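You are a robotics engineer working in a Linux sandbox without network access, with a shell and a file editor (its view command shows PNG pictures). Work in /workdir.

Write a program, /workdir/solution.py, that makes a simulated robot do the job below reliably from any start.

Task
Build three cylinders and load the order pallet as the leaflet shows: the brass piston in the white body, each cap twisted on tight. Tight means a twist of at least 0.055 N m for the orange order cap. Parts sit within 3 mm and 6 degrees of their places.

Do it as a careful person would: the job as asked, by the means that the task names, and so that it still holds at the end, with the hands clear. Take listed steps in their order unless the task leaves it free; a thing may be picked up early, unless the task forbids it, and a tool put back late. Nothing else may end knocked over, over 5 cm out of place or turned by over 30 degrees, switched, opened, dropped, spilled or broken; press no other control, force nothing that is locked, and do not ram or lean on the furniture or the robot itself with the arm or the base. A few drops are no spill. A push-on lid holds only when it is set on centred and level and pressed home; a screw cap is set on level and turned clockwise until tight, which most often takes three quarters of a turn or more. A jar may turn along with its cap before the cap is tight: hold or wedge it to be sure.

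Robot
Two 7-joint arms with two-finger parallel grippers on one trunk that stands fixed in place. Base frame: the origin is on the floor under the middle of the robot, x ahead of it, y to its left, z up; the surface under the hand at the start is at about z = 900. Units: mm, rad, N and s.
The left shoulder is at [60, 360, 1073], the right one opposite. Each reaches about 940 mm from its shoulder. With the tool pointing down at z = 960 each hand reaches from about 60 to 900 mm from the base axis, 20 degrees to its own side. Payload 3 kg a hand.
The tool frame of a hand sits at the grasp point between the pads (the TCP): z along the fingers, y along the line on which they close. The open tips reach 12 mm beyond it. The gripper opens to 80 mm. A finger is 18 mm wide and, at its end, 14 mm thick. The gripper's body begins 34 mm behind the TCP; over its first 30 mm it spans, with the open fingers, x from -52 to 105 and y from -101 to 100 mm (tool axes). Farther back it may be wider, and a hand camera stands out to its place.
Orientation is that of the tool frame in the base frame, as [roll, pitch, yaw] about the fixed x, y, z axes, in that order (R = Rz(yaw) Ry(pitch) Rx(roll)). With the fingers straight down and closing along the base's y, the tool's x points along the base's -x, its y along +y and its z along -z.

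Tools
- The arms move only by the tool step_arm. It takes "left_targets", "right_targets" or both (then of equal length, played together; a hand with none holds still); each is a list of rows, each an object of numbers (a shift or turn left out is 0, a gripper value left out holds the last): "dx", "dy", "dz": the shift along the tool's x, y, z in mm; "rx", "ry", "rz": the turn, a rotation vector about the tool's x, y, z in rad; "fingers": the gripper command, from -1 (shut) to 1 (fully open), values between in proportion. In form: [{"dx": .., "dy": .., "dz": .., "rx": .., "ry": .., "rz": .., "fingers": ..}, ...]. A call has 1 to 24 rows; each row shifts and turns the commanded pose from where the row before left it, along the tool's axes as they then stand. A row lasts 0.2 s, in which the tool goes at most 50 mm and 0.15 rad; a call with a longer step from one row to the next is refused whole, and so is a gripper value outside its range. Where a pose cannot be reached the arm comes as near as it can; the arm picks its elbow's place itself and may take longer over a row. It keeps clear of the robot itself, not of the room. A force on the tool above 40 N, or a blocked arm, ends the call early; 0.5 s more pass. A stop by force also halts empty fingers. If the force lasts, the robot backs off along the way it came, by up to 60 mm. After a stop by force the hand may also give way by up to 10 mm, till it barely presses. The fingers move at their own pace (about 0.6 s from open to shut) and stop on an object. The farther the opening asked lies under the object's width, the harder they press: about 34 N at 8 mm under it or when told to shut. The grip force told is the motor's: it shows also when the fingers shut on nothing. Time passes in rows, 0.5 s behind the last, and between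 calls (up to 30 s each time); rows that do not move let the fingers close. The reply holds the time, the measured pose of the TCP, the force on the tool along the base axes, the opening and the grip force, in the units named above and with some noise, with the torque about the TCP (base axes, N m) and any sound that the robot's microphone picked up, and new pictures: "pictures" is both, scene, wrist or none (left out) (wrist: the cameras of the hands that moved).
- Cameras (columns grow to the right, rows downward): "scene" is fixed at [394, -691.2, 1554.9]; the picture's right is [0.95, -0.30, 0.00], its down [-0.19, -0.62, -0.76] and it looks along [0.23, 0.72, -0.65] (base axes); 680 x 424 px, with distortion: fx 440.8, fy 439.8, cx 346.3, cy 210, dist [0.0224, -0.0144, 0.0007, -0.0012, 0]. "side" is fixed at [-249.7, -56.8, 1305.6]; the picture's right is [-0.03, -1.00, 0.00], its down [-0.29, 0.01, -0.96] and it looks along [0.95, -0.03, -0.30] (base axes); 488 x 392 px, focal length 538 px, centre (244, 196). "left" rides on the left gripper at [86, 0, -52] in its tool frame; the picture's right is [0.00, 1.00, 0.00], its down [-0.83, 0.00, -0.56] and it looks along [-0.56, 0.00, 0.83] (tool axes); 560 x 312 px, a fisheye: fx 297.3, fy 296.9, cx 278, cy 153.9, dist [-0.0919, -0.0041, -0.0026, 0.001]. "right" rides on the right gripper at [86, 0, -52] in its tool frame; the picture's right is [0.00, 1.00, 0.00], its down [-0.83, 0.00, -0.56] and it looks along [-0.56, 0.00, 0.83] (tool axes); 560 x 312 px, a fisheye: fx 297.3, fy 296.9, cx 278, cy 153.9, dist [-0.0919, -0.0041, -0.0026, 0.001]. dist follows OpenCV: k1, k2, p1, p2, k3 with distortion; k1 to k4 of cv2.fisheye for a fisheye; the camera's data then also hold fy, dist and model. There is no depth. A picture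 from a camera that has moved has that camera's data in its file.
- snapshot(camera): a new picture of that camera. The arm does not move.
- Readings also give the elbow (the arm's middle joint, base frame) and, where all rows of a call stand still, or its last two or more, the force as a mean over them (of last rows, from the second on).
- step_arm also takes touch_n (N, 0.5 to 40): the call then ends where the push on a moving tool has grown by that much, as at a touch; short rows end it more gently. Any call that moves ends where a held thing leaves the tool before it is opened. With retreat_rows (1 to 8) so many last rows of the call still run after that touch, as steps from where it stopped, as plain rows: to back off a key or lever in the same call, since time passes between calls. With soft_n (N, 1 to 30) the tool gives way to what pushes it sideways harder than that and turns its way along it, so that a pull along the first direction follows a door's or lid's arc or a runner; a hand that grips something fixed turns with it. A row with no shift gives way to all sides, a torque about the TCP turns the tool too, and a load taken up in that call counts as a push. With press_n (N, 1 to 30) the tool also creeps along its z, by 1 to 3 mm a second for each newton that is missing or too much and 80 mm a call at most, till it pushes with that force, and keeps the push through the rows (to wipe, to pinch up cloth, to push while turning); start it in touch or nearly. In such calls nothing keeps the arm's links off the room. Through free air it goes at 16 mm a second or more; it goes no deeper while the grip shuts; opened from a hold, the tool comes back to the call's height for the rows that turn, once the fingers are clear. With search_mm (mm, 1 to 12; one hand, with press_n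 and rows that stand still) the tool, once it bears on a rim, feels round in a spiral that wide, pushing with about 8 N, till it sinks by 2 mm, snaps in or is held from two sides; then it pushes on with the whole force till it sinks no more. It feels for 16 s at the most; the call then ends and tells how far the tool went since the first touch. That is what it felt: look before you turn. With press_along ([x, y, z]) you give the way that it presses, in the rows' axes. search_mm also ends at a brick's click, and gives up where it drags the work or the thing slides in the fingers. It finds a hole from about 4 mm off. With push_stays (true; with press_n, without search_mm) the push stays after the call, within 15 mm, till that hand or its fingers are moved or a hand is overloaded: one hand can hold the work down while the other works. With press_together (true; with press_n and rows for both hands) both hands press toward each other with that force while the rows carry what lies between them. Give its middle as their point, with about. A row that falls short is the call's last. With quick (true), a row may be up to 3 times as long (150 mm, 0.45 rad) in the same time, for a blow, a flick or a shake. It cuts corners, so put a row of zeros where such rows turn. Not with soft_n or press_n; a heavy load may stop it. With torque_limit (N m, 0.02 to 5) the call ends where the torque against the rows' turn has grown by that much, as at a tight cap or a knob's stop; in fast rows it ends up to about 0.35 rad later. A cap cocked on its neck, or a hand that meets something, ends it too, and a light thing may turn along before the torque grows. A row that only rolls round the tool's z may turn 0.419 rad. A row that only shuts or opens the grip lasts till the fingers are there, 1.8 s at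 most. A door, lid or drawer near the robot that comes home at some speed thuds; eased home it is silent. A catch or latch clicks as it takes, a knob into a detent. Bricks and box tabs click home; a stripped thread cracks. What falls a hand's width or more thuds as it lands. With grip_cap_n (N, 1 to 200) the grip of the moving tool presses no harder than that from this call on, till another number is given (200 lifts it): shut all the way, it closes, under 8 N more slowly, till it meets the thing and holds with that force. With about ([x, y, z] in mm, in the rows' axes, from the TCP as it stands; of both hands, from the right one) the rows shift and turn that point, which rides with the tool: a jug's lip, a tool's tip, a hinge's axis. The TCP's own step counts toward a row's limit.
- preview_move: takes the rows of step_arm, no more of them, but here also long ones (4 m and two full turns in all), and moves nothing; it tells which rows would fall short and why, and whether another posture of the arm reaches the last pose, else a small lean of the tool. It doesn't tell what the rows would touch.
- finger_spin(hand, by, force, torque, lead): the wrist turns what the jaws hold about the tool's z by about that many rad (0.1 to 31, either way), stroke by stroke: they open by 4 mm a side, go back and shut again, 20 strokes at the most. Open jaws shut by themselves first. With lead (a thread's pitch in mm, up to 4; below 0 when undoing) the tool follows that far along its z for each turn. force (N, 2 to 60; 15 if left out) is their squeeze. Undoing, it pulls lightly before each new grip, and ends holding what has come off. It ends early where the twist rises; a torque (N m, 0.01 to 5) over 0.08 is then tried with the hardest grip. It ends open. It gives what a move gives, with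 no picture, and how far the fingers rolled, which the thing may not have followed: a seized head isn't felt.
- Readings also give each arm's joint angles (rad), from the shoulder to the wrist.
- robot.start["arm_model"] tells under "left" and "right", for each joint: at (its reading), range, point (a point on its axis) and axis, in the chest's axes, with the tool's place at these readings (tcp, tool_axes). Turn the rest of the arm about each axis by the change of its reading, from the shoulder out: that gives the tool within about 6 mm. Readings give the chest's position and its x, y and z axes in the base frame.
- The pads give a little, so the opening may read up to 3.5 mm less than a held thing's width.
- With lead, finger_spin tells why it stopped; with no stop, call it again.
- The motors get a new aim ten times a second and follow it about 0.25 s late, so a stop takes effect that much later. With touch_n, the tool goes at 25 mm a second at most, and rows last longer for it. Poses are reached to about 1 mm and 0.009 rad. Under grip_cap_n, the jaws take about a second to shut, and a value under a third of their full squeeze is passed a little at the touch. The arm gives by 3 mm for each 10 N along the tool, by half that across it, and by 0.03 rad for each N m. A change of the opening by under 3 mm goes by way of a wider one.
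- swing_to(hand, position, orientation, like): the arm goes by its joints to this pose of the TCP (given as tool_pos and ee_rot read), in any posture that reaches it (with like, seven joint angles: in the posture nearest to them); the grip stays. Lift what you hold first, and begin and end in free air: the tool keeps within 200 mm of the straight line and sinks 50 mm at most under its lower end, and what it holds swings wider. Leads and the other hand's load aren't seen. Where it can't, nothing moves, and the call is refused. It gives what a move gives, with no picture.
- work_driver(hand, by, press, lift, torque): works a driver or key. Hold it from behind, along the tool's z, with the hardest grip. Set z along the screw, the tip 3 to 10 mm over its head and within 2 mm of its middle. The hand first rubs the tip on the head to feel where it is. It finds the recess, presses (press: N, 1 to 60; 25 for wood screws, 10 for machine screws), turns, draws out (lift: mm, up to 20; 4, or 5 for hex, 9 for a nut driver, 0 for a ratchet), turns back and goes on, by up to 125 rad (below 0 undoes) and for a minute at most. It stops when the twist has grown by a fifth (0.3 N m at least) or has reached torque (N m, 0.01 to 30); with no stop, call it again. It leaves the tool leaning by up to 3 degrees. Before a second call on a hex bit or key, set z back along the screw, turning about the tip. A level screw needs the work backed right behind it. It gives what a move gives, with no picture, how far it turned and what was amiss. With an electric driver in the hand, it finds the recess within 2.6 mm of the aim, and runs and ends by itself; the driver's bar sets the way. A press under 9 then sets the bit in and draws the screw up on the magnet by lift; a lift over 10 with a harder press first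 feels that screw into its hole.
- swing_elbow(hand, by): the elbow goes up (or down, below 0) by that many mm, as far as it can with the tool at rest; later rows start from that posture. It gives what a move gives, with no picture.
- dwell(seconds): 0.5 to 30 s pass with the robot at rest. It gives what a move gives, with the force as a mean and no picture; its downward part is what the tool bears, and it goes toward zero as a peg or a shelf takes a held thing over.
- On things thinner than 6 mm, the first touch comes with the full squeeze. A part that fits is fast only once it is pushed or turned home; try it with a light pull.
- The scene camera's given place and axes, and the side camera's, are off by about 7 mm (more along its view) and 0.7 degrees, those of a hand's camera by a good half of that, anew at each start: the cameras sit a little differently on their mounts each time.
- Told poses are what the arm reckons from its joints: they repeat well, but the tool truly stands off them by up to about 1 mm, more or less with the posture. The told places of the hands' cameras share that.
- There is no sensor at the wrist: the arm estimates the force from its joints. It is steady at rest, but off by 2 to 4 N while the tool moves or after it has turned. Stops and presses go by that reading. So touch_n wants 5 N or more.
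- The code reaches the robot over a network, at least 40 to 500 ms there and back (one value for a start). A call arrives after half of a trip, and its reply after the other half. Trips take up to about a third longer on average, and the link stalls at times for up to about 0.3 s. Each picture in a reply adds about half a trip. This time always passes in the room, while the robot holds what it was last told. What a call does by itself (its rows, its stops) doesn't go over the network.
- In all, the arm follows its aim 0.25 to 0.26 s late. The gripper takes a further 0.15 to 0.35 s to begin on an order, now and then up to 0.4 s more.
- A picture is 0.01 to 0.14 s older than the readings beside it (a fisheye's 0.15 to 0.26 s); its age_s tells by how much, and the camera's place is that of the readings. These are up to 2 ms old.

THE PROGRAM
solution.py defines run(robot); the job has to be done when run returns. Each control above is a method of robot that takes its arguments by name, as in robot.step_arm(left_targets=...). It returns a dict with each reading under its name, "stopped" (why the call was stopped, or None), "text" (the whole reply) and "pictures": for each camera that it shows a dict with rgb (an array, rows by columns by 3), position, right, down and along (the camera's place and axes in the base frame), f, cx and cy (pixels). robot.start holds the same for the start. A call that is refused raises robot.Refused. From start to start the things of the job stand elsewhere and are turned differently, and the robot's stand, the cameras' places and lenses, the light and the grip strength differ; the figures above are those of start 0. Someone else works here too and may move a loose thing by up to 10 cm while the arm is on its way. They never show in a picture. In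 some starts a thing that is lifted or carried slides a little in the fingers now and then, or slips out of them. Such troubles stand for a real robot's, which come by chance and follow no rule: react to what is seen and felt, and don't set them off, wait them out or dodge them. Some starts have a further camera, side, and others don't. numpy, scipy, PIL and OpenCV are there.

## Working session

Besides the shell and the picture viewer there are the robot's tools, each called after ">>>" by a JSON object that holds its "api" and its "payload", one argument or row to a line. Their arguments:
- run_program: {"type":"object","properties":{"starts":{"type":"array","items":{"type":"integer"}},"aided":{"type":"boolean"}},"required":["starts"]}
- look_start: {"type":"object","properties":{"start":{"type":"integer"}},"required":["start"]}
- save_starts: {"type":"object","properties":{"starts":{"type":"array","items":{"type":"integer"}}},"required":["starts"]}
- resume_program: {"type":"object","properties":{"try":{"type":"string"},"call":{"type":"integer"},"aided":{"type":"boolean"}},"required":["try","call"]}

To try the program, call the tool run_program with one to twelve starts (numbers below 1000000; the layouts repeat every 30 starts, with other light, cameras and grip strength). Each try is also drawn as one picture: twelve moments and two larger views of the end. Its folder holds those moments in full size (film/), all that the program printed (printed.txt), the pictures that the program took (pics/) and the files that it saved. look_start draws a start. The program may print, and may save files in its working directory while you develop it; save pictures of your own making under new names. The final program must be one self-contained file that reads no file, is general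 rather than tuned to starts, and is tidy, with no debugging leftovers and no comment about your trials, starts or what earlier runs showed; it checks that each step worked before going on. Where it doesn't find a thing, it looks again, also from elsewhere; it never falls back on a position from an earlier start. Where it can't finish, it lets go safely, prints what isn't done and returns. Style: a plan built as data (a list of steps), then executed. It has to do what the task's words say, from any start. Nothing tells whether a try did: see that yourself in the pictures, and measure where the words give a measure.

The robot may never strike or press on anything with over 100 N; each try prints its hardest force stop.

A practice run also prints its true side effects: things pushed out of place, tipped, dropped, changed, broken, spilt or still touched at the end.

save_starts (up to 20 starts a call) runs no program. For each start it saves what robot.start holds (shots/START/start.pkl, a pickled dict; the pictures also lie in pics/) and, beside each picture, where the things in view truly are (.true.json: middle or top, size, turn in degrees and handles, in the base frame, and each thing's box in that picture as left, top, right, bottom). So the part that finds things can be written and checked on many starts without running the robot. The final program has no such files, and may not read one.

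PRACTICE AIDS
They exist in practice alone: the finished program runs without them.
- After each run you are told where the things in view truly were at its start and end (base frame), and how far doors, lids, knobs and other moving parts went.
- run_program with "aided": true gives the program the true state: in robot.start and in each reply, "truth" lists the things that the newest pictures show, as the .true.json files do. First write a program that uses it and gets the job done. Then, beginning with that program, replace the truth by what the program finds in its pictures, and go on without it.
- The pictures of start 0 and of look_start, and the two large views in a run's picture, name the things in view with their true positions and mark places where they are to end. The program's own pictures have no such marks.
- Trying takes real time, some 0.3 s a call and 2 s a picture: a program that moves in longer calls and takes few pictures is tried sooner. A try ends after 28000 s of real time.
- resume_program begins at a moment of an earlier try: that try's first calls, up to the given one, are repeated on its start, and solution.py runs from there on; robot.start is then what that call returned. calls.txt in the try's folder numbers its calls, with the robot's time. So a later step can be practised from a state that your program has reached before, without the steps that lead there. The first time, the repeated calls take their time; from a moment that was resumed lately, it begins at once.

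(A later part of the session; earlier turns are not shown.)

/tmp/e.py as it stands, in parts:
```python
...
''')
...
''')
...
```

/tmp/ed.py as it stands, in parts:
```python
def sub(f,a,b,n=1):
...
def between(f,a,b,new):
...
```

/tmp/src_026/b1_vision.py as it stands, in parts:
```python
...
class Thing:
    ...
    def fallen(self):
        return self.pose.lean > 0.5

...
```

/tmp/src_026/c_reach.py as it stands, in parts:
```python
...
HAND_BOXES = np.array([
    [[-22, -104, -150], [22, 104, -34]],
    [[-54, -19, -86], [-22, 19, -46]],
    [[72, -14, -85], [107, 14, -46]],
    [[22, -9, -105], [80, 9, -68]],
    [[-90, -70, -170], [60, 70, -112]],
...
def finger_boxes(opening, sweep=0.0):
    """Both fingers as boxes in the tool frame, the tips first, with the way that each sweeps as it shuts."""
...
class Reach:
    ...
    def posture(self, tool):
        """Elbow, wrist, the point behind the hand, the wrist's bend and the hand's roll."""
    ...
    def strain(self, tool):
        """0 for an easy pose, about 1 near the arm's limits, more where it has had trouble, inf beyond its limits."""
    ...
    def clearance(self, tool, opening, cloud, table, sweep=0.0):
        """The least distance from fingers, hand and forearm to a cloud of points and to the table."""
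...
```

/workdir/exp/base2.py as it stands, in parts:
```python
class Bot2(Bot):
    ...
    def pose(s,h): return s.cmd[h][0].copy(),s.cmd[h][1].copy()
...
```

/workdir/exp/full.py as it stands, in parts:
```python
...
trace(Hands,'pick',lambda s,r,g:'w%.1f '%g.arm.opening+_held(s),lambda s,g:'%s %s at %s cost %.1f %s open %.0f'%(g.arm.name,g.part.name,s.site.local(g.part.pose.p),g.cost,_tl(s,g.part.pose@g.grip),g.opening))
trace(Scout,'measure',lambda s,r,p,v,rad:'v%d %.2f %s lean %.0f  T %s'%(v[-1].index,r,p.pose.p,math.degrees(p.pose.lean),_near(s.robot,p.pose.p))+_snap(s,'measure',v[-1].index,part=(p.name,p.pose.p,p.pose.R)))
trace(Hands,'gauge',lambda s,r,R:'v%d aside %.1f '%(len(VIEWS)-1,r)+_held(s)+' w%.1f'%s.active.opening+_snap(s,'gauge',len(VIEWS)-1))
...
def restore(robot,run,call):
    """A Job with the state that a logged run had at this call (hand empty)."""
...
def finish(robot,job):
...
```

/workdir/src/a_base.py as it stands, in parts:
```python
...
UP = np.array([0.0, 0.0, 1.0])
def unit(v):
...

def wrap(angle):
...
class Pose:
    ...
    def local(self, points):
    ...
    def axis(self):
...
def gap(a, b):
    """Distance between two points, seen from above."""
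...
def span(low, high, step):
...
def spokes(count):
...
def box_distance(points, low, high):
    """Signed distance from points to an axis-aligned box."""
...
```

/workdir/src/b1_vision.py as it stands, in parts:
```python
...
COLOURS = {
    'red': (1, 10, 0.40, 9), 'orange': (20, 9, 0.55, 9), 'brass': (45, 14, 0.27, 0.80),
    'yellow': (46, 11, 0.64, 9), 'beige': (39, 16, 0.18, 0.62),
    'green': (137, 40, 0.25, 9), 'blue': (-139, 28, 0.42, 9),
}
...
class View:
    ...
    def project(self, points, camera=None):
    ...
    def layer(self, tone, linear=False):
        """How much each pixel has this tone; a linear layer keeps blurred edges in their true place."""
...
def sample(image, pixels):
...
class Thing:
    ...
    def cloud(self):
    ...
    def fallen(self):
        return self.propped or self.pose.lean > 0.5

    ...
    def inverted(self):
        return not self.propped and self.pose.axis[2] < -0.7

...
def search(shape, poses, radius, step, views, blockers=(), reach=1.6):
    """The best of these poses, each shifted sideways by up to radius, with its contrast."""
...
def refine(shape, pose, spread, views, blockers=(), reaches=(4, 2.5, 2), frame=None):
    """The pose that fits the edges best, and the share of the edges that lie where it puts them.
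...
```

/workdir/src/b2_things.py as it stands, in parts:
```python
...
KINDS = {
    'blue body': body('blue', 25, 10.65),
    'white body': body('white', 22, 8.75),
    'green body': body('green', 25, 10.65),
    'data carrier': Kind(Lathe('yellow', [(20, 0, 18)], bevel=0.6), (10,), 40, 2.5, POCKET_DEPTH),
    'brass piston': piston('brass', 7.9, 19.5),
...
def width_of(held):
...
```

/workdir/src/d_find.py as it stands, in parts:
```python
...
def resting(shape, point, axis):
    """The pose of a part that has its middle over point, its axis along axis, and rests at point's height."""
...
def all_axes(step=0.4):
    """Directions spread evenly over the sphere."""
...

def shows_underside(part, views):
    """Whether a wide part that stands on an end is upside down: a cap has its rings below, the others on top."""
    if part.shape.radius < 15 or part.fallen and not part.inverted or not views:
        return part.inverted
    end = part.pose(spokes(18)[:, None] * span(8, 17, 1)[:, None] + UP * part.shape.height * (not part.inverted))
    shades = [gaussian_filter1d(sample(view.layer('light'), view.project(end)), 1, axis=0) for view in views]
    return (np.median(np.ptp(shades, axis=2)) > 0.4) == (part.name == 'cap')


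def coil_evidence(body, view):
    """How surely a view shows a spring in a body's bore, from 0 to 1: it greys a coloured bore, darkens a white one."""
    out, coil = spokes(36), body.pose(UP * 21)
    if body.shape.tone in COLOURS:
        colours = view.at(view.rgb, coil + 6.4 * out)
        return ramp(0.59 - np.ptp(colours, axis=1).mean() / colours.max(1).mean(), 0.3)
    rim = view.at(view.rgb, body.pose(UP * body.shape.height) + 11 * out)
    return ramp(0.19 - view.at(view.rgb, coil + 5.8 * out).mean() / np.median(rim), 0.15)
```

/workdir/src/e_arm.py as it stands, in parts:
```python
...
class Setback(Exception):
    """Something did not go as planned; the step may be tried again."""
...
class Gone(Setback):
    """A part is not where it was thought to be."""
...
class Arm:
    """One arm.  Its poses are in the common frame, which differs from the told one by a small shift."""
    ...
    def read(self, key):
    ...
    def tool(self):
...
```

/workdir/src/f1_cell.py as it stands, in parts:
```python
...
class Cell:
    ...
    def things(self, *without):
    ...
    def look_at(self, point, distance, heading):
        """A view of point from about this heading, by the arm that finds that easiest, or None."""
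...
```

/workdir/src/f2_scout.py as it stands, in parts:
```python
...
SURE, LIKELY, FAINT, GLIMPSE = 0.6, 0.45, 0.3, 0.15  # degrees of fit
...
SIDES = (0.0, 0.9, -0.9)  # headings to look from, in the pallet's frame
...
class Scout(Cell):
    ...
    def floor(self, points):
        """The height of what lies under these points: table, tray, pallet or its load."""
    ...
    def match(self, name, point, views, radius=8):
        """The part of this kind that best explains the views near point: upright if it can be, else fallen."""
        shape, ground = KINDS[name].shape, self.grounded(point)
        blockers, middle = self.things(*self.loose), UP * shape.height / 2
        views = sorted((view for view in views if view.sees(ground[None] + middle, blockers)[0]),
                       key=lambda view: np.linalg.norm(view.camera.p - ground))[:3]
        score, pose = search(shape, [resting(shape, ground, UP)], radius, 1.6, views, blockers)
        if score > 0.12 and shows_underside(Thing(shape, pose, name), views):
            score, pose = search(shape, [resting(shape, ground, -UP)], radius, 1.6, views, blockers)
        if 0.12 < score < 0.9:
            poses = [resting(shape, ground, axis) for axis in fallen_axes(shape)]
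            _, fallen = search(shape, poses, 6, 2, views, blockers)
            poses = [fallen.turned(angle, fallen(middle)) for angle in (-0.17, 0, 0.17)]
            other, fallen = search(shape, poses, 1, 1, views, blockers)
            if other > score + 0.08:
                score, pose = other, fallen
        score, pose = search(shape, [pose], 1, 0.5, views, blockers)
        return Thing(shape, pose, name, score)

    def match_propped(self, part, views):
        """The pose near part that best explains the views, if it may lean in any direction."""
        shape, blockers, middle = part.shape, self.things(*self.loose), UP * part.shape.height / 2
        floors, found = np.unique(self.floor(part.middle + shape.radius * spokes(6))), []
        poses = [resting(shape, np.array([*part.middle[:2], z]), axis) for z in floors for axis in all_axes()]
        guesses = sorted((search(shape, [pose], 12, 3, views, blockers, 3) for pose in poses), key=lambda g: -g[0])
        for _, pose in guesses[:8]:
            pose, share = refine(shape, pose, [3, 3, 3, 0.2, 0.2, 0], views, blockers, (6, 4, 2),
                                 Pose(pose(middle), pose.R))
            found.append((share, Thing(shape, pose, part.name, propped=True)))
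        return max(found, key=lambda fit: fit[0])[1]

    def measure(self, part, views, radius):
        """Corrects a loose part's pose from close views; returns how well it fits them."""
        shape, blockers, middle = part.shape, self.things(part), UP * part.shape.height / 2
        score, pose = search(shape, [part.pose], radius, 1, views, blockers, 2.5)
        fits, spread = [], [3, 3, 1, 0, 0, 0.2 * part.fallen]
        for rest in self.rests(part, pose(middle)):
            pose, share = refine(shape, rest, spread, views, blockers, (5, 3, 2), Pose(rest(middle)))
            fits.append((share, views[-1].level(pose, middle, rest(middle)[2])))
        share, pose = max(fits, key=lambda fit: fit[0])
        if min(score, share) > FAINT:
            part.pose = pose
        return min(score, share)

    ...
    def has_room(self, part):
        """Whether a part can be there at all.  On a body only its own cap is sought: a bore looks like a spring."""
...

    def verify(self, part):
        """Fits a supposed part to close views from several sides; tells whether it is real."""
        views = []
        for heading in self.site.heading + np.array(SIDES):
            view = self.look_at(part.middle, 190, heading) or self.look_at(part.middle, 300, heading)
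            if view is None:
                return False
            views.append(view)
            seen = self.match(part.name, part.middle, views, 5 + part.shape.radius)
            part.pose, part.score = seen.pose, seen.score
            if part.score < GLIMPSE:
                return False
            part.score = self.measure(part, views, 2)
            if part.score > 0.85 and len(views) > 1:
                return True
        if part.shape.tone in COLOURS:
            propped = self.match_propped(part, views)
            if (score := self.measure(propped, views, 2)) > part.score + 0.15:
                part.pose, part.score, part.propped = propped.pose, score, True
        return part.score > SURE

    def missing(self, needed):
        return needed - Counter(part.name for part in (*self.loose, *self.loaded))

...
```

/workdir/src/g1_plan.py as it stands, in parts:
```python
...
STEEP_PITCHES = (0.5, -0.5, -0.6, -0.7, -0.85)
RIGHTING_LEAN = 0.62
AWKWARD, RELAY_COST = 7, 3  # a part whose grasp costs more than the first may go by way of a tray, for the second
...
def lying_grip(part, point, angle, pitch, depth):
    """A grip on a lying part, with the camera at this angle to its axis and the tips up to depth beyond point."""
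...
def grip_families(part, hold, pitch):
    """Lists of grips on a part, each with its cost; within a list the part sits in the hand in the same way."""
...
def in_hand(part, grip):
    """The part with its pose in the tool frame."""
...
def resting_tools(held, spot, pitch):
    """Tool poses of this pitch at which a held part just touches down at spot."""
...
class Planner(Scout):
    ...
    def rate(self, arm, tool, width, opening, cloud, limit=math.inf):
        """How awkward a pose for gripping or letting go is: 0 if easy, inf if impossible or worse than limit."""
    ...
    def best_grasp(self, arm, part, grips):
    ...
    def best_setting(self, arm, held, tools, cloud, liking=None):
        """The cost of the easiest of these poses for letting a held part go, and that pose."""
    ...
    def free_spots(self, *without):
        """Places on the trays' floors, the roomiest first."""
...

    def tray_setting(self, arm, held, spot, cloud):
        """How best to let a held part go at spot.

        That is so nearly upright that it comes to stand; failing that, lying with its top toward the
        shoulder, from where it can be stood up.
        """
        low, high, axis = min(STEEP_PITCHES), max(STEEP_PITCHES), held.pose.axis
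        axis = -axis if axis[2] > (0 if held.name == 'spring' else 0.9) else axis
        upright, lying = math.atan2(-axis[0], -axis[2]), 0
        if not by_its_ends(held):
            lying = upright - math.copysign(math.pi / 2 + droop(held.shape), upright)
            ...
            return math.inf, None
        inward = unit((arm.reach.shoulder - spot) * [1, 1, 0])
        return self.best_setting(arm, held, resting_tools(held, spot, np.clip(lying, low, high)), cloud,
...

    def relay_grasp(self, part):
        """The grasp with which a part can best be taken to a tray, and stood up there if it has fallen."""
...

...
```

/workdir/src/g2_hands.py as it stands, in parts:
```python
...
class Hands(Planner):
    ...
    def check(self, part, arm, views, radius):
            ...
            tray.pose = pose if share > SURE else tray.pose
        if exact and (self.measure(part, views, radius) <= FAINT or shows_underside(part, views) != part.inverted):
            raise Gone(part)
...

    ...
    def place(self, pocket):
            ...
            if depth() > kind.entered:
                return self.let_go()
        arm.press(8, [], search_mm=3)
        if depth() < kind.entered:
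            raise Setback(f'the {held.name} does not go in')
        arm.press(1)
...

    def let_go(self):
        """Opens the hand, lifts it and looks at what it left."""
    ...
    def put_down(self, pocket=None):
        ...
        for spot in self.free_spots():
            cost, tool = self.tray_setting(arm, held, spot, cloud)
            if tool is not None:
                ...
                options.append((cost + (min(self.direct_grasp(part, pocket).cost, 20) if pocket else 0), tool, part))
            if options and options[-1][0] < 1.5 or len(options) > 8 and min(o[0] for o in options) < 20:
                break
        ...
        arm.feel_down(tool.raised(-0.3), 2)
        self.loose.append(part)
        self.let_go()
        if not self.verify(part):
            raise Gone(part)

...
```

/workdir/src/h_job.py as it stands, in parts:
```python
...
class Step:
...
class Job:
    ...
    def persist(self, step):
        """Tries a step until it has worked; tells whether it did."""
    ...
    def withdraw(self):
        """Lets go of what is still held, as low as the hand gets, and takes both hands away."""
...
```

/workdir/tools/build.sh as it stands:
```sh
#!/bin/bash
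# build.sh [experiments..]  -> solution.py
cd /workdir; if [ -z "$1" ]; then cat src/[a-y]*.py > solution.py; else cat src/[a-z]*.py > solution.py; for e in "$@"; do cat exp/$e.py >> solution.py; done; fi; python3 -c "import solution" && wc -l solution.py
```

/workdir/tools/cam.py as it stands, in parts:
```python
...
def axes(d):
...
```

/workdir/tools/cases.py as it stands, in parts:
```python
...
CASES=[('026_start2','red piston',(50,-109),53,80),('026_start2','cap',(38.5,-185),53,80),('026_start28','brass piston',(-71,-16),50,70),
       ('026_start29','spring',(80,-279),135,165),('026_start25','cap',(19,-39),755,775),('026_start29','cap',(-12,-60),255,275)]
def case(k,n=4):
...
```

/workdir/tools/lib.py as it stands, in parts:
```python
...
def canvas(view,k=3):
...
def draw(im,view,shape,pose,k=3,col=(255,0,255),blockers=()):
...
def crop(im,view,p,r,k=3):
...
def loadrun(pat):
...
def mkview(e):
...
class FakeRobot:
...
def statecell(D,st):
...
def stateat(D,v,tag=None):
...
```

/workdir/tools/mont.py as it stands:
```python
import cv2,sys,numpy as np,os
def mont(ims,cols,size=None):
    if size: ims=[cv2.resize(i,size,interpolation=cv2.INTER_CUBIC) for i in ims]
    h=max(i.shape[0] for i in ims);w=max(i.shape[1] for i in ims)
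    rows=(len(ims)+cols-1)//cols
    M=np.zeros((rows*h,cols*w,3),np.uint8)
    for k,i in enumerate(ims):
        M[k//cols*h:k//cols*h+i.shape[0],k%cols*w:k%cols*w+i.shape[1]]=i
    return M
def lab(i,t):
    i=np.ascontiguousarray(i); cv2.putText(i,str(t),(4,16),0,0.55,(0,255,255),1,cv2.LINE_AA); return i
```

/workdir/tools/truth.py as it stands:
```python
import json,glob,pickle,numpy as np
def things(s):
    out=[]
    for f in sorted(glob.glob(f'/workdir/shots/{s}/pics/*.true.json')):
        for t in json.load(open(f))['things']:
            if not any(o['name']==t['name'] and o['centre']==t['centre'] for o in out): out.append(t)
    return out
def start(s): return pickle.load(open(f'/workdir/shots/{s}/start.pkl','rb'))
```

```bash
cd /workdir; python3 - <<'E'
exec(open('tools/ed.py').read())
between('d_find.py',"def shows_underside(","def coil_evidence(",'''def other_way_up(part, views):
    """Whether a wide part turns up the other end than its pose says: a cap has its rings below, the others on top."""
    rise = part.pose.axis[2]
    middle, out = UP * part.shape.height * (rise > 0), part.pose.axis * np.sign(rise)
    views = [view for view in views if unit(view.camera.p - part.pose(middle)) @ out > 0.3]
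    if part.shape.radius < 15 or abs(rise) < 0.3 or not views:
        return False
    end = part.pose(spokes(18)[:, None] * span(8, 17, 1)[:, None] + middle)
    shades = [gaussian_filter1d(sample(view.layer('light'), view.project(end)), 1, axis=0) for view in views]
    return (np.median(np.ptp(shades, axis=2)) > 0.4) == ((part.name == 'cap') == (rise > 0))


''')
sub('f2_scout.py',"shows_underside(Thing(shape, pose, name), views)","other_way_up(Thing(shape, pose, name), views)")
sub('g2_hands.py',"shows_underside(part, views) != part.inverted","other_way_up(part, views)")
between('f2_scout.py',"    def match_propped(","    def measure(",'''    def match_propped(self, part, views, axes):
        """The pose near part that best explains the views, if it leans on something, about along one of these axes."""
        shape, blockers, fits = part.shape, self.things(*self.loose), [(0, part)]
        floors = np.unique(self.floor(part.middle + shape.radius * spokes(6)))
        poses = [resting(shape, np.array([*part.middle[:2], z]), axis) for z in floors for axis in axes]
        guesses = sorted((search(shape, [pose], 12, 3, views, blockers, 3) for pose in poses), key=lambda fit: -fit[0])
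        guesses = [Thing(shape, pose, part.name, propped=True) for _, pose in guesses]
        for guess in [guess for guess in guesses if self.has_room(guess)][:6]:
            guess.pose, share = refine(shape, guess.pose, [3, 3, 3, 0.2, 0.2, 0], views, blockers, (6, 4, 2),
                                       Pose(guess.middle, guess.pose.R))
            fits.append((share, guess))
        return max(fits, key=lambda fit: fit[0])[1]

''')
between('f2_scout.py',"    def verify(","    def missing(",'''    def verify(self, part):
        """Fits a supposed part to close views from several sides; tells whether it is real."""
        views = []
        for heading in self.site.heading + np.array(SIDES):
            view = self.look_at(part.middle, 190, heading) or self.look_at(part.middle, 300, heading)
            views += [view] if view else []
            seen = self.match(part.name, part.middle, views, 5 + part.shape.radius)
            part.score = 0
            if seen.score > GLIMPSE and self.has_room(seen):
                part.score, part.pose = self.measure(seen, views, 2), seen.pose
            if len(views) > 1 and (part.score > 0.85 or seen.score < GLIMPSE):
                return part.score > SURE
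        if views and part.shape.tone in COLOURS:
            seen = self.match_propped(part, views, all_axes())
            if other_way_up(seen, views):
                seen = self.match_propped(seen, views, [-seen.pose.axis])
            if (score := self.measure(seen, views, 2)) > part.score + 0.15:
                part.score, part.pose, part.propped = score, seen.pose, seen.propped
        return part.score > SURE

''')
sub('g2_hands.py',"""        self.loose.append(part)
        self.let_go()
        if not self.verify(part):
            raise Gone(part)""","""        self.let_go()
        if not self.verify(part):
            raise Setback(f'the {part.name} is not where it was put down')
        self.loose.append(part)""")
E
cat > tools/t_odd.py <<'E'
exec(open('/workdir/tools/cases.py').read())
ims=[]
for k,sel in ((0,(58,55,66)),(1,(67,55,71)),(2,(52,54,55)),(3,(140,151,148)),(4,(761,763,765)),(5,(272,274))):
    D,c,name,p,V=case(k,30); V=[v for v in V if v.i in sel]
    R=FakeRobot(int(CASES[k][0].split('start')[1])); c.arms=[Arm(R,'left'),Arm(R,'right')]; c.workers=c.arms if k>1 else c.arms[:1]; c.active=c.arms[0]; c.held=None
    it=iter(V+V+V); c.look_at=lambda *a:next(it)
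    part=Thing(KINDS[name].shape,Pose(p+[4,-4,0]),name); t=time.time()
    ok=c.verify(part); c.loose.append(part)
    print(k,name,ok,'%.2f L%d'%(part.score,math.degrees(part.pose.lean)),part.propped,c.site.local(part.middle),'%.1fs'%(time.time()-t),end=' ')
    t=time.time(); g=c.relay_grasp(part)
    if g.arm:
        T=part.pose@g.grip; h=in_hand(part,g.grip)
        print('| cost %.1f'%g.cost,g.arm.name,'h%d p%.2f'%(math.degrees(wrap(T.heading-c.site.heading)),-T.R[2,0]),'held',h.pose.p,h.pose.axis,'open',g.opening,'room %.1f'%g.arm.reach.clearance(T,g.opening,c.cloud(part),c.table,(g.opening-width_of(h))/2),'%.1fs'%(time.time()-t))
    else: print('no grasp','%.1fs'%(time.time()-t))
    row=[]
    for v in V[:3]:
        im=canvas(v); draw(im,v,part.shape,part.pose); row.append(lab(crop(im,v,p+8*UP,110),'%d v%d'%(k,v.i)))
    ims+=row+[np.zeros((220,220,3),np.uint8)]*(3-len(row))
cv2.imwrite('/workdir/pics/odd.png',mont(ims,6))
E
python3 tools/t_odd.py
```

```text
0 red piston True 0.88 L98 True [  51.21 -108.93   11.77] 2.0s | cost 33.7 left h-97 p-0.20 held [-14.12   0.     4.83] [ 0.94 -0.    0.34] open 21.4 room -0.9 2.3s
1 cap True 0.96 L19 True [  39.31 -186.03   11.74] 1.3s no grasp 1.1s
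2 brass piston True 0.64 L103 False [-70.43 -14.37   6.11] 1.2s | cost 15.3 right h179 p-0.48 held [ 4.72 10.19 10.53] [-0.11 -0.97  0.21] open 36.5 room 6.8 11.8s
3 spring True 0.72 L89 False [  79.61 -281.28   11.15] 0.3s | cost 22.9 left h10 p0.20 held [6.86 0.   8.51] [-0.98 -0.    0.2 ] open 28.5 room -0.7 11.7s
4 cap True 0.75 L55 True [ 18.42 -38.07  57.8 ] 2.0s | cost 2.0 left h-50 p0.10 held [-3.18 -0.    9.56] [ 0.77 -0.   -0.64] open 53.8 room 4.0 3.4s
5 cap False 0.00 L89 False [-15.61 -66.7   60.9 ] 0.1s | cost 31.1 right h28 p-0.00 held [ 4.15 -0.    9.9 ] [-1.  0. -0.] open 53.8 room -0.6 6.5s
```

```bash
cd /workdir; python3 - <<'E'
exec(open('tools/ed.py').read())
sub('b1_vision.py',"return self.propped or self.pose.lean > 0.5","return self.pose.lean > 0.5")
sub('b1_vision.py',"return not self.propped and self.pose.axis[2] < -0.7","return self.pose.lean > math.pi - 0.5")
sub('f2_scout.py','''        views = []
        for heading in self.site.heading''','''        views, glimpsed = [], False
        for heading in self.site.heading''')
sub('f2_scout.py','''            part.score = 0
''','''            part.score, glimpsed = 0, glimpsed or seen.score > GLIMPSE
''')
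sub('f2_scout.py',"(part.score > 0.85 or seen.score < GLIMPSE)","(part.score > 0.85 or not glimpsed)")
E
python3 tools/t_odd.py; for x in "2 121" "28 117" "29 471"; do set -- $x; grep -n "^$2[ :.]" runs/026_start$1/calls.txt | cut -c1-200; done; head -3 runs/026_start2/calls.txt | cut -c1-200; tools/log.sh 026_start29 466 480 | cut -c1-150 | head; tools/log.sh 026_start28 112 122 | cut -c1-150 | head
```

```text
0 red piston True 0.88 L98 True [  51.21 -108.93   11.77] 1.7s | cost 33.7 left h-97 p-0.20 held [-14.12   0.     4.83] [ 0.94 -0.    0.34] open 21.4 room -0.9 2.1s
1 cap True 0.96 L19 True [  39.32 -186.03   11.74] 1.0s | cost 0.1 left h51 p0.14 held [-0.52  0.   17.07] [ 0.1  0.  -1. ] open 53.8 room 8.1 2.2s
2 brass piston True 0.64 L103 False [-70.43 -14.37   6.11] 1.0s | cost 15.3 right h179 p-0.48 held [ 4.72 10.19 10.53] [-0.11 -0.97  0.21] open 36.5 room 6.8 10.3s
3 spring True 0.72 L89 False [  79.61 -281.28   11.15] 0.3s | cost 22.9 left h10 p0.20 held [6.86 0.   8.51] [-0.98 -0.    0.2 ] open 28.5 room -0.7 10.3s
4 cap True 0.75 L55 True [ 18.42 -38.07  57.8 ] 1.8s | cost 2.0 left h-50 p0.10 held [-3.18 -0.    9.56] [ 0.77 -0.   -0.64] open 53.8 room 4.0 3.3s
5 cap True 0.96 L53 True [-11.93 -61.51  58.23] 1.7s | cost 2.1 right h170 p0.10 held [-3.09  0.    9.67] [ 0.75  0.   -0.67] open 53.8 room 3.5 9.0s
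121:121 271.4 s step_arm
117:117 356.9 s step_arm
471:471 1321.6 s step_arm
1 4.0 s step_arm
2 5.6 s step_arm
3 10.4 s step_arm
#468 DROP cap at [ -37.43 -116.6   105.  ]
#468   gauge raised dropped on purpose
#468   place raised dropped on purpose
setback, load the cap (blue pocket): dropped on purpose
#472   measure_mouth: v261 pallet [581.18 -67.3 ] -45.19 sh0.96 body [-0. -0.] sh0.00 h0 p-0.15
#472   evidence: v261 cap blue 0.24
#473   measure_mouth: v262 pallet [582.47 -66.8 ] -45.21 sh0.96 body [0. 0.] sh0.00 h51 p-0.15
#473   evidence: v262 cap blue 0.26
#474   measure_mouth: v263 pallet [580.86 -66.6 ] -45.18 sh0.93 body [-0.81 -0.31] sh0.65 h-51 p-0.15
#474   evidence: v263 cap blue 0.27
#114 DROP brass piston at [-93.13 -63.75 104.7 ]
#114   gauge raised dropped on purpose
#114   place raised dropped on purpose
setback, load the brass piston (white pocket): dropped on purpose
#118   measure_mouth: v51 pallet [619.53 -99.53] -45.02 sh1.00 body [-0.14  0.19] sh0.91 h0 p-0.00
#118   evidence: v51 brass piston white 0.00
#119   measure_mouth: v52 pallet [619.56 -99.28] -45.03 sh1.00 body [-0.29  0.7 ] sh0.91 h51 p-0.00
#119   evidence: v52 brass piston white 0.00
#120   measure_mouth: v53 pallet [619.59 -99.97] -45.02 sh0.94 body [-0.24  0.13] sh0.89 h-51 p-0.00
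#120   evidence: v53 brass piston white 0.00
```

```bash
cd /workdir; cat > exp/r1.py <<'E'
RESUME={271:('026_start2',121,[('load','red piston','blue'),('load','brass piston','white'),('load','red piston','green'),('load','spring','blue'),('load','spring','white'),('load','spring','green'),('load','cap','blue'),('load','cap','white'),('load','cap','green')]),
        357:('026_start28',117,[('load','brass piston','white')]),
        1322:('026_start29',471,[('load','cap','blue'),('tighten','cap','blue'),('load','spring','green')])}
def run(robot):
    import traceback
    name,call,steps=RESUME[min(RESUME,key=lambda t:abs(t-robot.start['clock']))]
    robot,job=restore(robot,name,call); c=job.cell
    job.trouble_spot=c.active.tool.p
    try:
        for s in steps: print('STEP',s,job.persist(Step(*s)))
        job.withdraw()
    except Exception: print('BUG',traceback.format_exc())
    finish(robot,job)
E
tools/build.sh full r1
```

```text
2242 solution.py
```

>>> {"api": "resume_program", "payload": {
  "try": "026_start28",
  "call": 117,
  "aided": true
}}

```text
start 28: the program ran to its end; ended at 1634 s after 301 calls; force stops 0; side effects: none; picture: runs/027_start28/film.png
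truly, at the start (base frame, mm): green order body middle [692.0, 16.0, 916.0], turned -135.0 degrees; red order piston middle [516.0, -259.0, 914.0], turned 122.0 degrees; black order spring middle [600.0, -263.0, 907.0], turned 72.0 degrees; white order body middle [799.0, 132.0, 911.0], turned -167.0 degrees; brass order piston middle [506.0, -79.0, 910.0], turned 4.0 degrees; black order spring middle [378.0, -225.0, 907.0], turned -149.0 degrees; blue order body middle [892.0, 84.0, 912.0], turned 81.0 degrees; red order piston middle [499.0, -299.0, 914.0], turned -35.0 degrees; black order spring middle [501.0, -385.0, 907.0], turned 59.0 degrees; data carrier middle [780.0, 5.0, 913.0], turned 134.0 degrees; orange order cap middle [494.0, -174.0, 908.0], turned 45.0 degrees; orange order cap middle [447.0, -221.0, 908.0], turned 45.0 degrees; orange order cap middle [567.0, -447.0, 904.0], turned 173.0 degrees; order leaflet middle [807.0, -241.0, 1033.0], turned -135.0 degrees; order pallet middle [618.0, -101.0, 920.0], turned 135.0 degrees; order parts tray middle [479.0, -253.0, 904.0], turned -135.0 degrees
truly, at the end (base frame, mm): green order body middle [682.0, -84.0, 947.0], turned -90.0 degrees; red order piston middle [555.0, -117.0, 948.0], turned 124.0 degrees; black order spring middle [600.0, -263.0, 907.0], turned 72.0 degrees; white order body middle [601.0, -164.0, 946.0], turned -167.0 degrees; brass order piston middle [515.0, -242.0, 910.0], turned 31.0 degrees; black order spring middle [378.0, -225.0, 907.0], turned -149.0 degrees; blue order body middle [555.0, -117.0, 947.0], turned -79.0 degrees; red order piston middle [499.0, -296.0, 914.0], turned -33.0 degrees; black order spring middle [501.0, -385.0, 907.0], turned 59.0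 degrees; data carrier middle [780.0, 5.0, 913.0], turned 134.0 degrees; orange order cap middle [491.0, -172.0, 908.0], turned 46.0 degrees; orange order cap middle [445.0, -219.0, 908.0], turned 46.0 degrees; orange order cap middle [567.0, -447.0, 904.0], turned 173.0 degrees; order parts tray middle [477.0, -250.0, 904.0], turned -134.0 degrees
```

```bash
cd /workdir; grep -v '^$' runs/027_start28/printed.txt | grep -v "measure_mouth\|evidence" | cut -c1-220 | head -90
```

```text
restored measure ['cap', 'cap', 'cap', 'red piston', 'brass piston', 'spring', 'data carrier', 'spring', 'spring'] {'green': 1, 'white': 1, 'blue': 2, 'carrier': 0}
#0 t357 pick> left brass piston at [-93.61 -63.47   0.  ] cost 0.0 h4 p-0.00 open 21
#1   measure: v0 0.00 [508.   -78.68 900.1 ] lean 0  T 
#1   pick raised the brass piston is not where it was seen
setback, load the brass piston (white pocket): the brass piston is not where it was seen
#6   seek: [('brass piston', 0.95, -69, -14, 'L103')]
#6 t373 pick> left brass piston at [-70.94 -24.49   8.63] cost 16.5 h-5 p0.20 open 36
#7   measure: v4 0.62 [551.26 -66.75 908.73] lean 104  T brass [557, -61] y-43 t103 z[895, 918]
#7   pick: w56.7 gave up
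#7 t384 pick> left brass piston at [-71.4  -24.47   8.63] cost 15.7 h-3 p0.20 open 36
#8   measure: v5 0.71 [551.67 -66.96 908.73] lean 104  T brass [557, -61] y-43 t103 z[895, 918]
#9   measure: v6 0.61 [550.98 -66.51 908.73] lean 104  T brass [557, -61] y-43 t103 z[895, 918]
#11   feel_down: short 0.4 err [-0.32  0.22] F [-0.8 -0.6  0.8]
#12   pick: w19.8 held [ -4.1  -10.19   7.05] ax [ 2.59 55.6 ] sh0.00
#14   feel_down: short 1.0 err [ 0.11 -0.14] F [-0.5 -0.8  2.8]
#17   measure: v8 0.80 [ 512.81 -244.03  912.63] lean 104  T brass [505, -236] y29 t104 z[900, 920]
#18   measure: v9 0.64 [ 512.26 -243.58  912.63] lean 104  T brass [505, -236] y29 t104 z[900, 920]
#19   measure: v10 0.56 [ 512.15 -243.94  912.63] lean 104  T brass [505, -236] y29 t104 z[900, 920]
#19   measure: v10 0.55 [ 512.03 -243.55  913.13] lean 104  T brass [505, -236] y29 t104 z[900, 920]
#19   verify: False [('brass piston', 0.56, 16, -175, 'L103')]
#19   put_down raised the brass piston is not where it was put down
setback, load the brass piston (white pocket): the brass piston is not where it was put down
#27   seek: [('brass piston', 0.85, 15, -175, 'L103')]
#27 t454 pick> left brass piston at [  25.37 -178.18   12.53] cost 14.1 h74 p-0.00 open 36
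#28   measure: v17 0.54 [ 510.7  -242.56  912.63] lean 104  T brass [505, -236] y29 t104 z[900, 920]
#29   measure: v18 0.62 [ 510.42 -242.82  912.63] lean 104  T brass [505, -236] y29 t104 z[900, 920]
#31   feel_down: short -0.6 err [ 0.19 -0.27] F [1.2 0.4 1.3]
#32   pick: w20.0 held [ -0.14 -10.18   3.44] ax [-0.15 55.58] sh0.00
#34   feel_down: short 0.3 err [ 0.02 -0.31] F [-0.1 -0.5  1.7]
#37   measure: v20 0.65 [ 510.4  -244.74  912.63] lean 104  T brass [503, -236] y30 t103 z[899, 922]
#38   measure: v21 0.63 [ 510.11 -244.    912.63] lean 104  T brass [503, -236] y30 t103 z[899, 922]
#39   measure: v22 0.54 [ 510.29 -244.12  912.63] lean 104  T brass [503, -236] y30 t103 z[899, 922]
#39   measure: v22 0.59 [ 510.11 -244.38  914.6 ] lean 114  T brass [503, -236] y30 t103 z[899, 922]
#39   verify: False [('brass piston', 0.54, 14, -176, 'L103')]
#39   put_down raised the brass piston is not where it was put down
setback, load the brass piston (white pocket): the brass piston is not where it was put down
#47   measure: v28 0.78 [ 510.61 -244.65  912.63] lean 104  T brass [503, -236] y30 t103 z[899, 922]
#48   measure: v29 0.62 [ 510.4  -244.08  912.63] lean 104  T brass [503, -236] y30 t103 z[899, 922]
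#49   measure: v30 0.55 [ 510.28 -244.29  912.63] lean 104  T brass [503, -236] y30 t103 z[899, 922]
#49   measure: v30 0.51 [ 509.93 -243.98  914.91] lean 111  T brass [503, -236] y30 t103 z[899, 922]
#49   verify: False [('brass piston', 0.55, 15, -176, 'L103')]
#51   verify: False [('brass piston', 0.0, 25, 75, 'L103')]
#54   measure: v35 0.40 [747.7  -70.15 912.63] lean 104  T 
#55   measure: v36 0.31 [747.75 -70.23 912.63] lean 104  T 
#56   measure: v37 0.25 [749.25 -69.34 912.63] lean 104  T 
#56   measure: v37 0.37 [756.26 -77.55 903.25] lean 44  T 
#56   verify: False [('brass piston', 0.25, 77, 120, 'L103')]
#58   verify: False [('brass piston', 0.0, 39, 78, 'L103')]
#64   survey: [('cap', 0.96, 208, -280), ('red piston', 0.96, 54, -223), ('cap', 0.96, -37, -139), ('cap', 0.96, -37, -205), ('spring', 0.94, -81, -256), ('data carrier', 0.94, 40, 189), ('spring', 0.93, 117, -283), ('sp
#64   seek: [('brass piston', 0.89, 14, -176, 'L103')]
#64 t603 pick> left brass piston at [  24.31 -179.23   12.53] cost 14.1 h74 p-0.00 open 36
#65   measure: v46 0.62 [ 508.58 -243.18  912.63] lean 104  T brass [503, -236] y30 t103 z[899, 922]
#66   measure: v47 0.67 [ 508.36 -243.81  912.63] lean 104  T brass [503, -236] y30 t103 z[899, 922]
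#68   feel_down: short -0.1 err [-0.1  -0.29] F [ 0.5 -0.6  0.3]
#69   pick: w20.0 held [  4.04 -10.19   4.  ] ax [ 0.04 55.63] sh0.00
#71   feel_down: short 0.0 err [ 0.51 -0.22] F [2.2 0.4 3.8]
#74   measure: v49 0.76 [ 524.14 -254.33  912.63] lean 104  T brass [517, -246] y33 t103 z[899, 922]
#75   measure: v50 0.70 [ 524.11 -253.69  912.63] lean 104  T brass [517, -246] y33 t103 z[899, 922]
#76   measure: v51 0.52 [ 524.06 -254.08  912.63] lean 104  T brass [517, -246] y33 t103 z[899, 922]
#76   measure: v51 0.60 [ 523.59 -254.1   914.8 ] lean 112  T brass [517, -246] y33 t103 z[899, 922]
#76   verify: False [('brass piston', 0.52, 31, -174, 'L103')]
#76   put_down raised the brass piston is not where it was put down
setback, load the brass piston (white pocket): the brass piston is not where it was put down
#84   seek: [('brass piston', 0.9, 31, -174, 'L103')]
#84 t695 pick> left brass piston at [  41.37 -176.88   12.53] cost 14.1 h74 p-0.00 open 36
#85   measure: v58 0.69 [ 522.66 -253.32  912.63] lean 104  T brass [517, -246] y33 t103 z[899, 922]
#86   measure: v59 0.78 [ 522.48 -253.53  912.63] lean 104  T brass [517, -246] y33 t103 z[899, 922]
#88   feel_down: short 0.6 err [ 0.04 -0.3 ] F [-0.3  0.1  1.9]
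#89   pick: w20.0 held [  3.83 -10.19   4.66] ax [ 0.26 55.6 ] sh0.00
#91   feel_down: short 0.5 err [0.37 0.4 ] F [ 0.3 -0.2 -0.8]
#94   measure: v61 0.69 [ 521.02 -252.28  912.63] lean 104  T brass [514, -243] y32 t103 z[899, 922]
#95   measure: v62 0.61 [ 521.25 -250.91  912.63] lean 104  T brass [514, -243] y32 t103 z[899, 922]
#96   measure: v63 0.50 [ 521.33 -251.08  912.63] lean 104  T brass [514, -243] y32 t103 z[899, 922]
#96   measure: v63 0.54 [ 520.4  -251.83  913.75] lean 111  T brass [514, -243] y32 t103 z[899, 922]
#96   verify: False [('brass piston', 0.5, 27, -173, 'L103')]
#96   put_down raised the brass piston is not where it was put down
setback, load the brass piston (white pocket): the brass piston is not where it was put down
#104   seek: [('brass piston', 0.85, 27, -173, 'L103')]
#104 t780 pick> left brass piston at [  37.02 -176.53   12.53] cost 14.1 h74 p-0.00 open 36
#105   measure: v70 0.71 [ 519.91 -250.74  912.63] lean 104  T brass [514, -243] y32 t103 z[899, 922]
#106   measure: v71 0.72 [ 519.68 -250.86  912.63] lean 104  T brass [514, -243] y32 t103 z[899, 922]
#108   feel_down: short 0.2 err [0.54 0.11] F [ 0.1  1.  -1.2]
#109   pick: w20.0 held [  3.44 -10.19   4.24] ax [-0.21 55.61] sh0.00
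#111   feel_down: short 0.5 err [ 0.12 -0.08] F [ 0.8 -0.4  0.7]
#114   measure: v73 0.65 [ 521.37 -253.11  912.63] lean 104  T brass [515, -244] y32 t103 z[899, 921]
#115   measure: v74 0.59 [ 522.48 -251.17  912.63] lean 104  T brass [515, -244] y32 t103 z[899, 921]
#116   measure: v75 0.55 [ 522.24 -251.63  912.63] lean 104  T brass [515, -244] y32 t103 z[899, 921]
#116   measure: v75 0.48 [ 522.31 -251.57  913.19] lean 106  T brass [515, -244] y32 t103 z[899, 921]
#116   verify: False [('brass piston', 0.55, 28, -173, 'L103')]
#116   put_down raised the brass piston is not where it was put down
```

```bash
cd /workdir; cat >> tools/lib.py <<'E'
def fullcell(run,v,tag=None):
    D=loadrun(run); c=statecell(D,stateat(D,v,tag)); R=FakeRobot(int(run.split('start')[1])); c.arms=[Arm(R,'left'),Arm(R,'right')]
    c.workers=[a for a in c.arms if gap(a.reach.shoulder,c.pallet.pose.p)<800]; c.active=c.arms[0]; c.held=None
    return D,c
E
python3 - <<'E'
exec(open('/workdir/tools/lib.py').read())
D,c=fullcell('027_start28',17,'seek'); part=[p for p in c.loose if p.name=='brass piston'][0]
print([(p.name,c.site.local(p.middle)[:2].round()) for p in c.loose], part.pose.axis@c.site.R)
spots=c.free_spots(part)[:8]; cloud=c.cloud(part); print([c.site.local(s)[:2].round() for s in spots])
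for pitch in (0.5,0.4,-0.4,-0.5,-0.6):
  for arm in c.arms:
    for cost,grips in grip_families(part,14,pitch)[:2]:
        T=part.pose@grips[0]; h=in_hand(part,grips[0]); g=c.best_grasp(arm,part,grips)
        print(pitch,arm.name,'h%d'%math.degrees(wrap(T.heading-c.site.heading)),'strain %.1f'%arm.reach.strain(T),'room %.1f'%arm.reach.clearance(T,21,cloud,c.table,7),'cost %.1f'%g.cost,'upright %.2f'%math.atan2(-h.pose.axis[0],-h.pose.axis[2]),'set %.1f'%min(c.tray_setting(arm,h,s,cloud)[0] for s in spots))
ims=[]
for i in (8,9,10,17,18,20,21,22):
    v=mkview(D['views'][i]); st=stateat(D,i,'measure'); t=st['part']; im=canvas(v,4); draw(im,v,part.shape,Pose(t[1],t[2]),4); ims.append(lab(crop(im,v,Pose(t[1],t[2])(UP*10),130,4),i))
cv2.imwrite('/workdir/pics/odd.png',mont(ims,4))
E
```

```text
[('cap', array([ 209., -281.])), ('cap', array([ -36., -205.])), ('cap', array([ -36., -140.])), ('red piston', array([  56., -224.])), ('spring', array([ -81., -257.])), ('data carrier', array([ 40., 189.])), ('spring', array([ 118., -284.])), ('spring', array([ 102., -128.])), ('brass piston', array([  16., -176.]))] [-0.94  0.25 -0.24]
[array([-22., 160.]), array([  37., -158.]), array([-22., 180.]), array([  19., -177.]), array([   0., -255.]), array([  37., -177.]), array([  19., -255.]), array([  19., -158.])]
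0.5 left h164 strain inf room 2.2 cost inf upright 2.31 set 13.8
0.5 left h-15 strain inf room -2.8 cost inf upright -1.31 set 2.4
0.5 right h164 strain 0.0 room 2.2 cost 2.5 upright 2.31 set 12.2
0.5 right h-15 strain inf room -2.8 cost inf upright -1.31 set 2.3
0.4 left h164 strain inf room 0.8 cost inf upright 2.21 set 13.5
0.4 left h-15 strain 0.7 room -4.2 cost inf upright -1.41 set 2.9
0.4 right h164 strain 0.0 room 0.8 cost 7.5 upright 2.21 set 12.1
0.4 right h-15 strain inf room -4.2 cost inf upright -1.41 set 2.8
-0.4 left h164 strain 0.8 room -4.2 cost inf upright 1.41 set 12.5
-0.4 left h-15 strain inf room 0.8 cost inf upright -2.21 set 13.5
-0.4 right h164 strain 0.0 room -4.2 cost inf upright 1.41 set 12.6
-0.4 right h-15 strain 0.0 room 0.8 cost 7.4 upright -2.21 set 12.1
-0.5 left h164 strain inf room -2.8 cost inf upright 1.31 set 12.7
-0.5 left h-15 strain inf room 2.2 cost inf upright -2.31 set 13.8
-0.5 right h164 strain 0.0 room -2.8 cost inf upright 1.31 set 13.1
-0.5 right h-15 strain 0.0 room 2.2 cost 2.3 upright -2.31 set 12.1
-0.6 left h164 strain inf room -5.7 cost inf upright 1.21 set 12.8
-0.6 left h-15 strain inf room -4.3 cost inf upright -2.41 set 13.8
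-0.6 right h164 strain 0.0 room -5.7 cost inf upright 1.21 set 13.1
-0.6 right h-15 strain 0.0 room -4.3 cost inf upright -2.41 set 12.1
```

View /workdir/pics/odd.png

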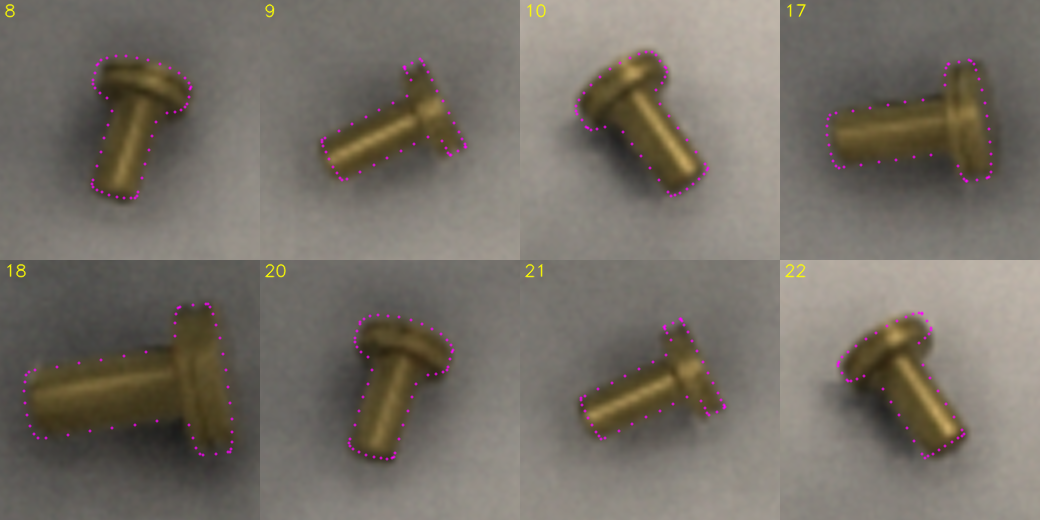

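```bash
cd /workdir; python3 - <<'E'
exec(open('/workdir/tools/lib.py').read())
D,c=fullcell('027_start28',17,'seek'); part=[p for p in c.loose if p.name=='brass piston'][0]
cloud=c.cloud(part)
for pitch in (0.5,0.4):
    cost,grips=grip_families(part,14,pitch)[1]; T=part.pose@grips[0]
    boxes=np.vstack([finger_boxes(21,7),HAND_BOXES]); d=box_distance(T.local(cloud)[:,None],boxes[:,0],boxes[:,1]); i,j=np.unravel_index(d.argmin(),d.shape)
    print(pitch,d.min(),c.site.local(cloud[i]),j,c.site.local(T.p))
    for a in c.arms:
        e,w,b,bend,roll=a.reach.posture(T); print(a.name,'len %.0f bend %.2f roll %.2f'%(math.dist(w,a.reach.shoulder),bend,roll),math.dist(w,a.reach.shoulder*[1,-1,1]))
E
```

```text
0.5 -2.806426559573609 [ 23.28 -74.25  56.5 ] 6 [   5.8  -172.9    19.37]
left len 559 bend 0.24 roll -0.28 429.944657159642
right len 377 bend 0.72 roll 2.06 667.3768351841117
0.4 -4.200978237206812 [ 23.28 -74.25  56.5 ] 6 [   7.13 -173.26   19.17]
left len 574 bend 0.39 roll -0.22 432.96491069242876
right len 374 bend 0.67 roll 1.93 679.8301916894281
```

```bash
cd /workdir; python3 - <<'E'
exec(open('tools/ed.py').read())
sub('f2_scout.py','''        """Corrects a loose part's pose from close views; returns how well it fits them."""''','''        """Corrects a loose part's pose from close views, and its score; tells whether they show it at all."""''')
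sub('f2_scout.py','''        if min(score, share) > FAINT:
            part.pose = pose
        return min(score, share)''','''        found, part.score = min(score, share) > FAINT, (score + share) / 2
        if found:
            part.pose = pose
        return found''')
sub('f2_scout.py','''            if seen.score > GLIMPSE and self.has_room(seen):
                part.score, part.pose = self.measure(seen, views, 2), seen.pose
''','''            if seen.score > GLIMPSE and self.has_room(seen):
                self.measure(seen, views, 2)
                part.score, part.pose = seen.score, seen.pose
''')
sub('f2_scout.py','''            if (score := self.measure(seen, views, 2)) > part.score + 0.15:
                part.score, part.pose, part.propped = score, seen.pose, seen.propped
''','''            if seen.propped and self.measure(seen, views, 2) and seen.score > part.score + 0.1:
                part.score, part.pose, part.propped = seen.score, seen.pose, True
''')
sub('g2_hands.py',"(self.measure(part, views, radius) <= FAINT or","(not self.measure(part, views, radius) or")
between('g1_plan.py',"    def tray_setting(","        low, high, axis",'''    def righting_cost(self, part, cloud):
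        """How awkward it is to grip a lying part so that it can be stood up."""
        kind = KINDS[part.name]
        tool = part.pose @ lying_grip(part, part.pose(UP * kind.lying_hold), math.pi, max(STEEP_PITCHES), 5)
        return min(LYING_COST, *(self.rate(arm, tool, kind.width, kind.width + 14, cloud) for arm in self.arms))

    def tray_setting(self, arm, held, spot, cloud, foresight=False):
        """How best to let a held part go at spot.

        That is so nearly upright that it comes to stand; failing that, lying, and with foresight so that it
        can be stood up from there.
        """
''')
between('g1_plan.py',"        inward = unit((arm.reach.shoulder - spot)","    def relay_grasp(",'''
        def liking(tool):
            return LYING_COST + (foresight and self.righting_cost(replace(held, pose=tool @ held.pose), cloud))

        return self.best_setting(arm, held, resting_tools(held, spot, np.clip(lying, low, high)), cloud, liking)

''')
sub('g1_plan.py',"RIGHTING_LEAN = 0.62","RIGHTING_LEAN, LYING_COST = 0.62, 12")
sub('g2_hands.py',"self.tray_setting(arm, held, spot, cloud)","self.tray_setting(arm, held, spot, cloud, foresight=True)")
sub('g2_hands.py',"min(o[0] for o in options) < 20:","min(o[0] for o in options) < 15:")
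E
sed -i "s/'v%d %.2f %s lean %.0f  T %s'%(v\[-1\].index,r,/'v%d %.2f %s lean %.0f  T %s'%(v[-1].index,p.score*(1 if r else -1),/" exp/full.py
python3 tools/t_odd.py; python3 - <<'E'
exec(open('/workdir/tools/lib.py').read())
D,c=fullcell('027_start28',17,'seek'); part=[p for p in c.loose if p.name=='brass piston'][0]
g=c.relay_grasp(part); c.loose.remove(part); held=in_hand(part,g.grip); cloud=c.cloud(); t=time.time()
for spot in c.free_spots():
    cost,tool=c.tray_setting(g.arm,held,spot,cloud,True)
    if tool is not None: print(c.site.local(spot)[:2].round(),'%.1f'%cost,(tool@held.pose).axis@c.site.R,'%.1f'%(time.time()-t))
E
```

```text
0 red piston True 0.92 L98 True [  51.21 -108.93   11.77] 1.2s | cost 33.5 left h-97 p-0.20 held [-14.12   0.     4.83] [ 0.94 -0.    0.34] open 21.4 room -0.9 1.3s
1 cap True 0.96 L19 True [  39.32 -186.03   11.74] 0.7s | cost 0.1 left h51 p0.14 held [-0.52  0.   17.07] [ 0.1  0.  -1. ] open 53.8 room 8.1 1.8s
2 brass piston True 0.78 L103 False [-70.43 -14.37   6.11] 1.1s | cost 15.1 right h179 p-0.48 held [ 4.72 10.19 10.53] [-0.11 -0.97  0.21] open 36.5 room 6.8 7.5s
3 spring True 0.79 L89 False [  79.61 -281.28   11.15] 0.2s | cost 22.9 left h10 p0.20 held [6.86 0.   8.51] [-0.98 -0.    0.2 ] open 28.5 room -0.7 6.3s
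4 cap True 0.77 L55 True [ 18.42 -38.07  57.8 ] 1.3s | cost 2.0 left h-50 p0.10 held [-3.18 -0.    9.56] [ 0.77 -0.   -0.64] open 53.8 room 4.0 2.6s
5 cap True 0.98 L53 True [-11.93 -61.51  58.23] 1.4s | cost 2.1 right h170 p0.10 held [-3.09  0.    9.67] [ 0.75  0.   -0.67] open 53.8 room 3.5 8.4s
[-22. 160.] 12.0 [-0.84  0.49 -0.24] 0.2
[  37. -158.] 12.0 [ 0.84 -0.49 -0.24] 0.4
[-22. 180.] 12.0 [-0.69  0.69 -0.24] 0.5
[  19. -177.] 12.0 [ 0.84 -0.49 -0.24] 0.7
[   0. -255.] 12.0 [ 0.69 -0.69 -0.24] 0.9
[  37. -177.] 12.1 [ 0.84 -0.49 -0.24] 1.1
[  19. -255.] 12.0 [ 0.69 -0.69 -0.24] 1.3
[  19. -158.] 12.7 [ 0.84 -0.49 -0.24] 1.5
[  19. -197.] 13.4 [ 0.94 -0.25 -0.24] 1.7
[ -4. 160.] 12.0 [-0.84  0.49 -0.24] 1.8
[ -18. -255.] 12.0 [ 0.97 -0.   -0.24] 1.9
[  19. -235.] 12.9 [-0.84  0.49 -0.24] 2.0
[-40. 180.] 14.2 [ 0.    0.97 -0.24] 2.1
[-40. 160.] 13.9 [ 0.    0.97 -0.24] 2.3
[  56. -138.] 27.2 [ 0.69  0.69 -0.24] 2.6
[ -37. -274.] 14.6 [ 0.69  0.69 -0.24] 2.7
[  56. -177.] 23.9 [-0.25 -0.94 -0.24] 2.9
[ -37. -255.] 15.2 [ 0.69 -0.69 -0.24] 3.0
[  56. -158.] 16.0 [-0.25 -0.94 -0.24] 3.1
[  37. -138.] 24.1 [-0.94  0.25 -0.24] 3.4
[ -18. -274.] 13.2 [ 0.94  0.25 -0.24] 3.5
[  37. -274.] 14.1 [ 0.84  0.48 -0.24] 3.6
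[-22. 140.] 13.8 [-0.94  0.25 -0.24] 3.7
[-22. 200.] 14.4 [-0.94 -0.25 -0.24] 3.8
[ 33. 139.] 24.7 [ 0.97 -0.   -0.24] 3.9
[-40. 140.] 26.8 [ 0.69  0.69 -0.24] 4.1
[-40. 200.] 22.4 [-0.69  0.69 -0.24] 4.3
[   0. -274.] 13.2 [ 0.94  0.25 -0.24] 4.4
[  19. -138.] 14.3 [ 0.84 -0.49 -0.24] 4.6
[  19. -274.] 13.3 [ 0.94  0.25 -0.24] 4.6
[ -4. 140.] 13.3 [-0.84  0.49 -0.24] 4.8
[ 15. 140.] 14.1 [-0.84  0.49 -0.24] 4.9
[  19. -216.] 17.2 [ 0.69 -0.69 -0.24] 5.0
[   0. -235.] 12.3 [ 0.94  0.25 -0.24] 5.1
[   0. -177.] 16.0 [ 0.94 -0.25 -0.24] 5.2
[  37. -255.] 12.8 [ 0.48 -0.84 -0.24] 5.3
```

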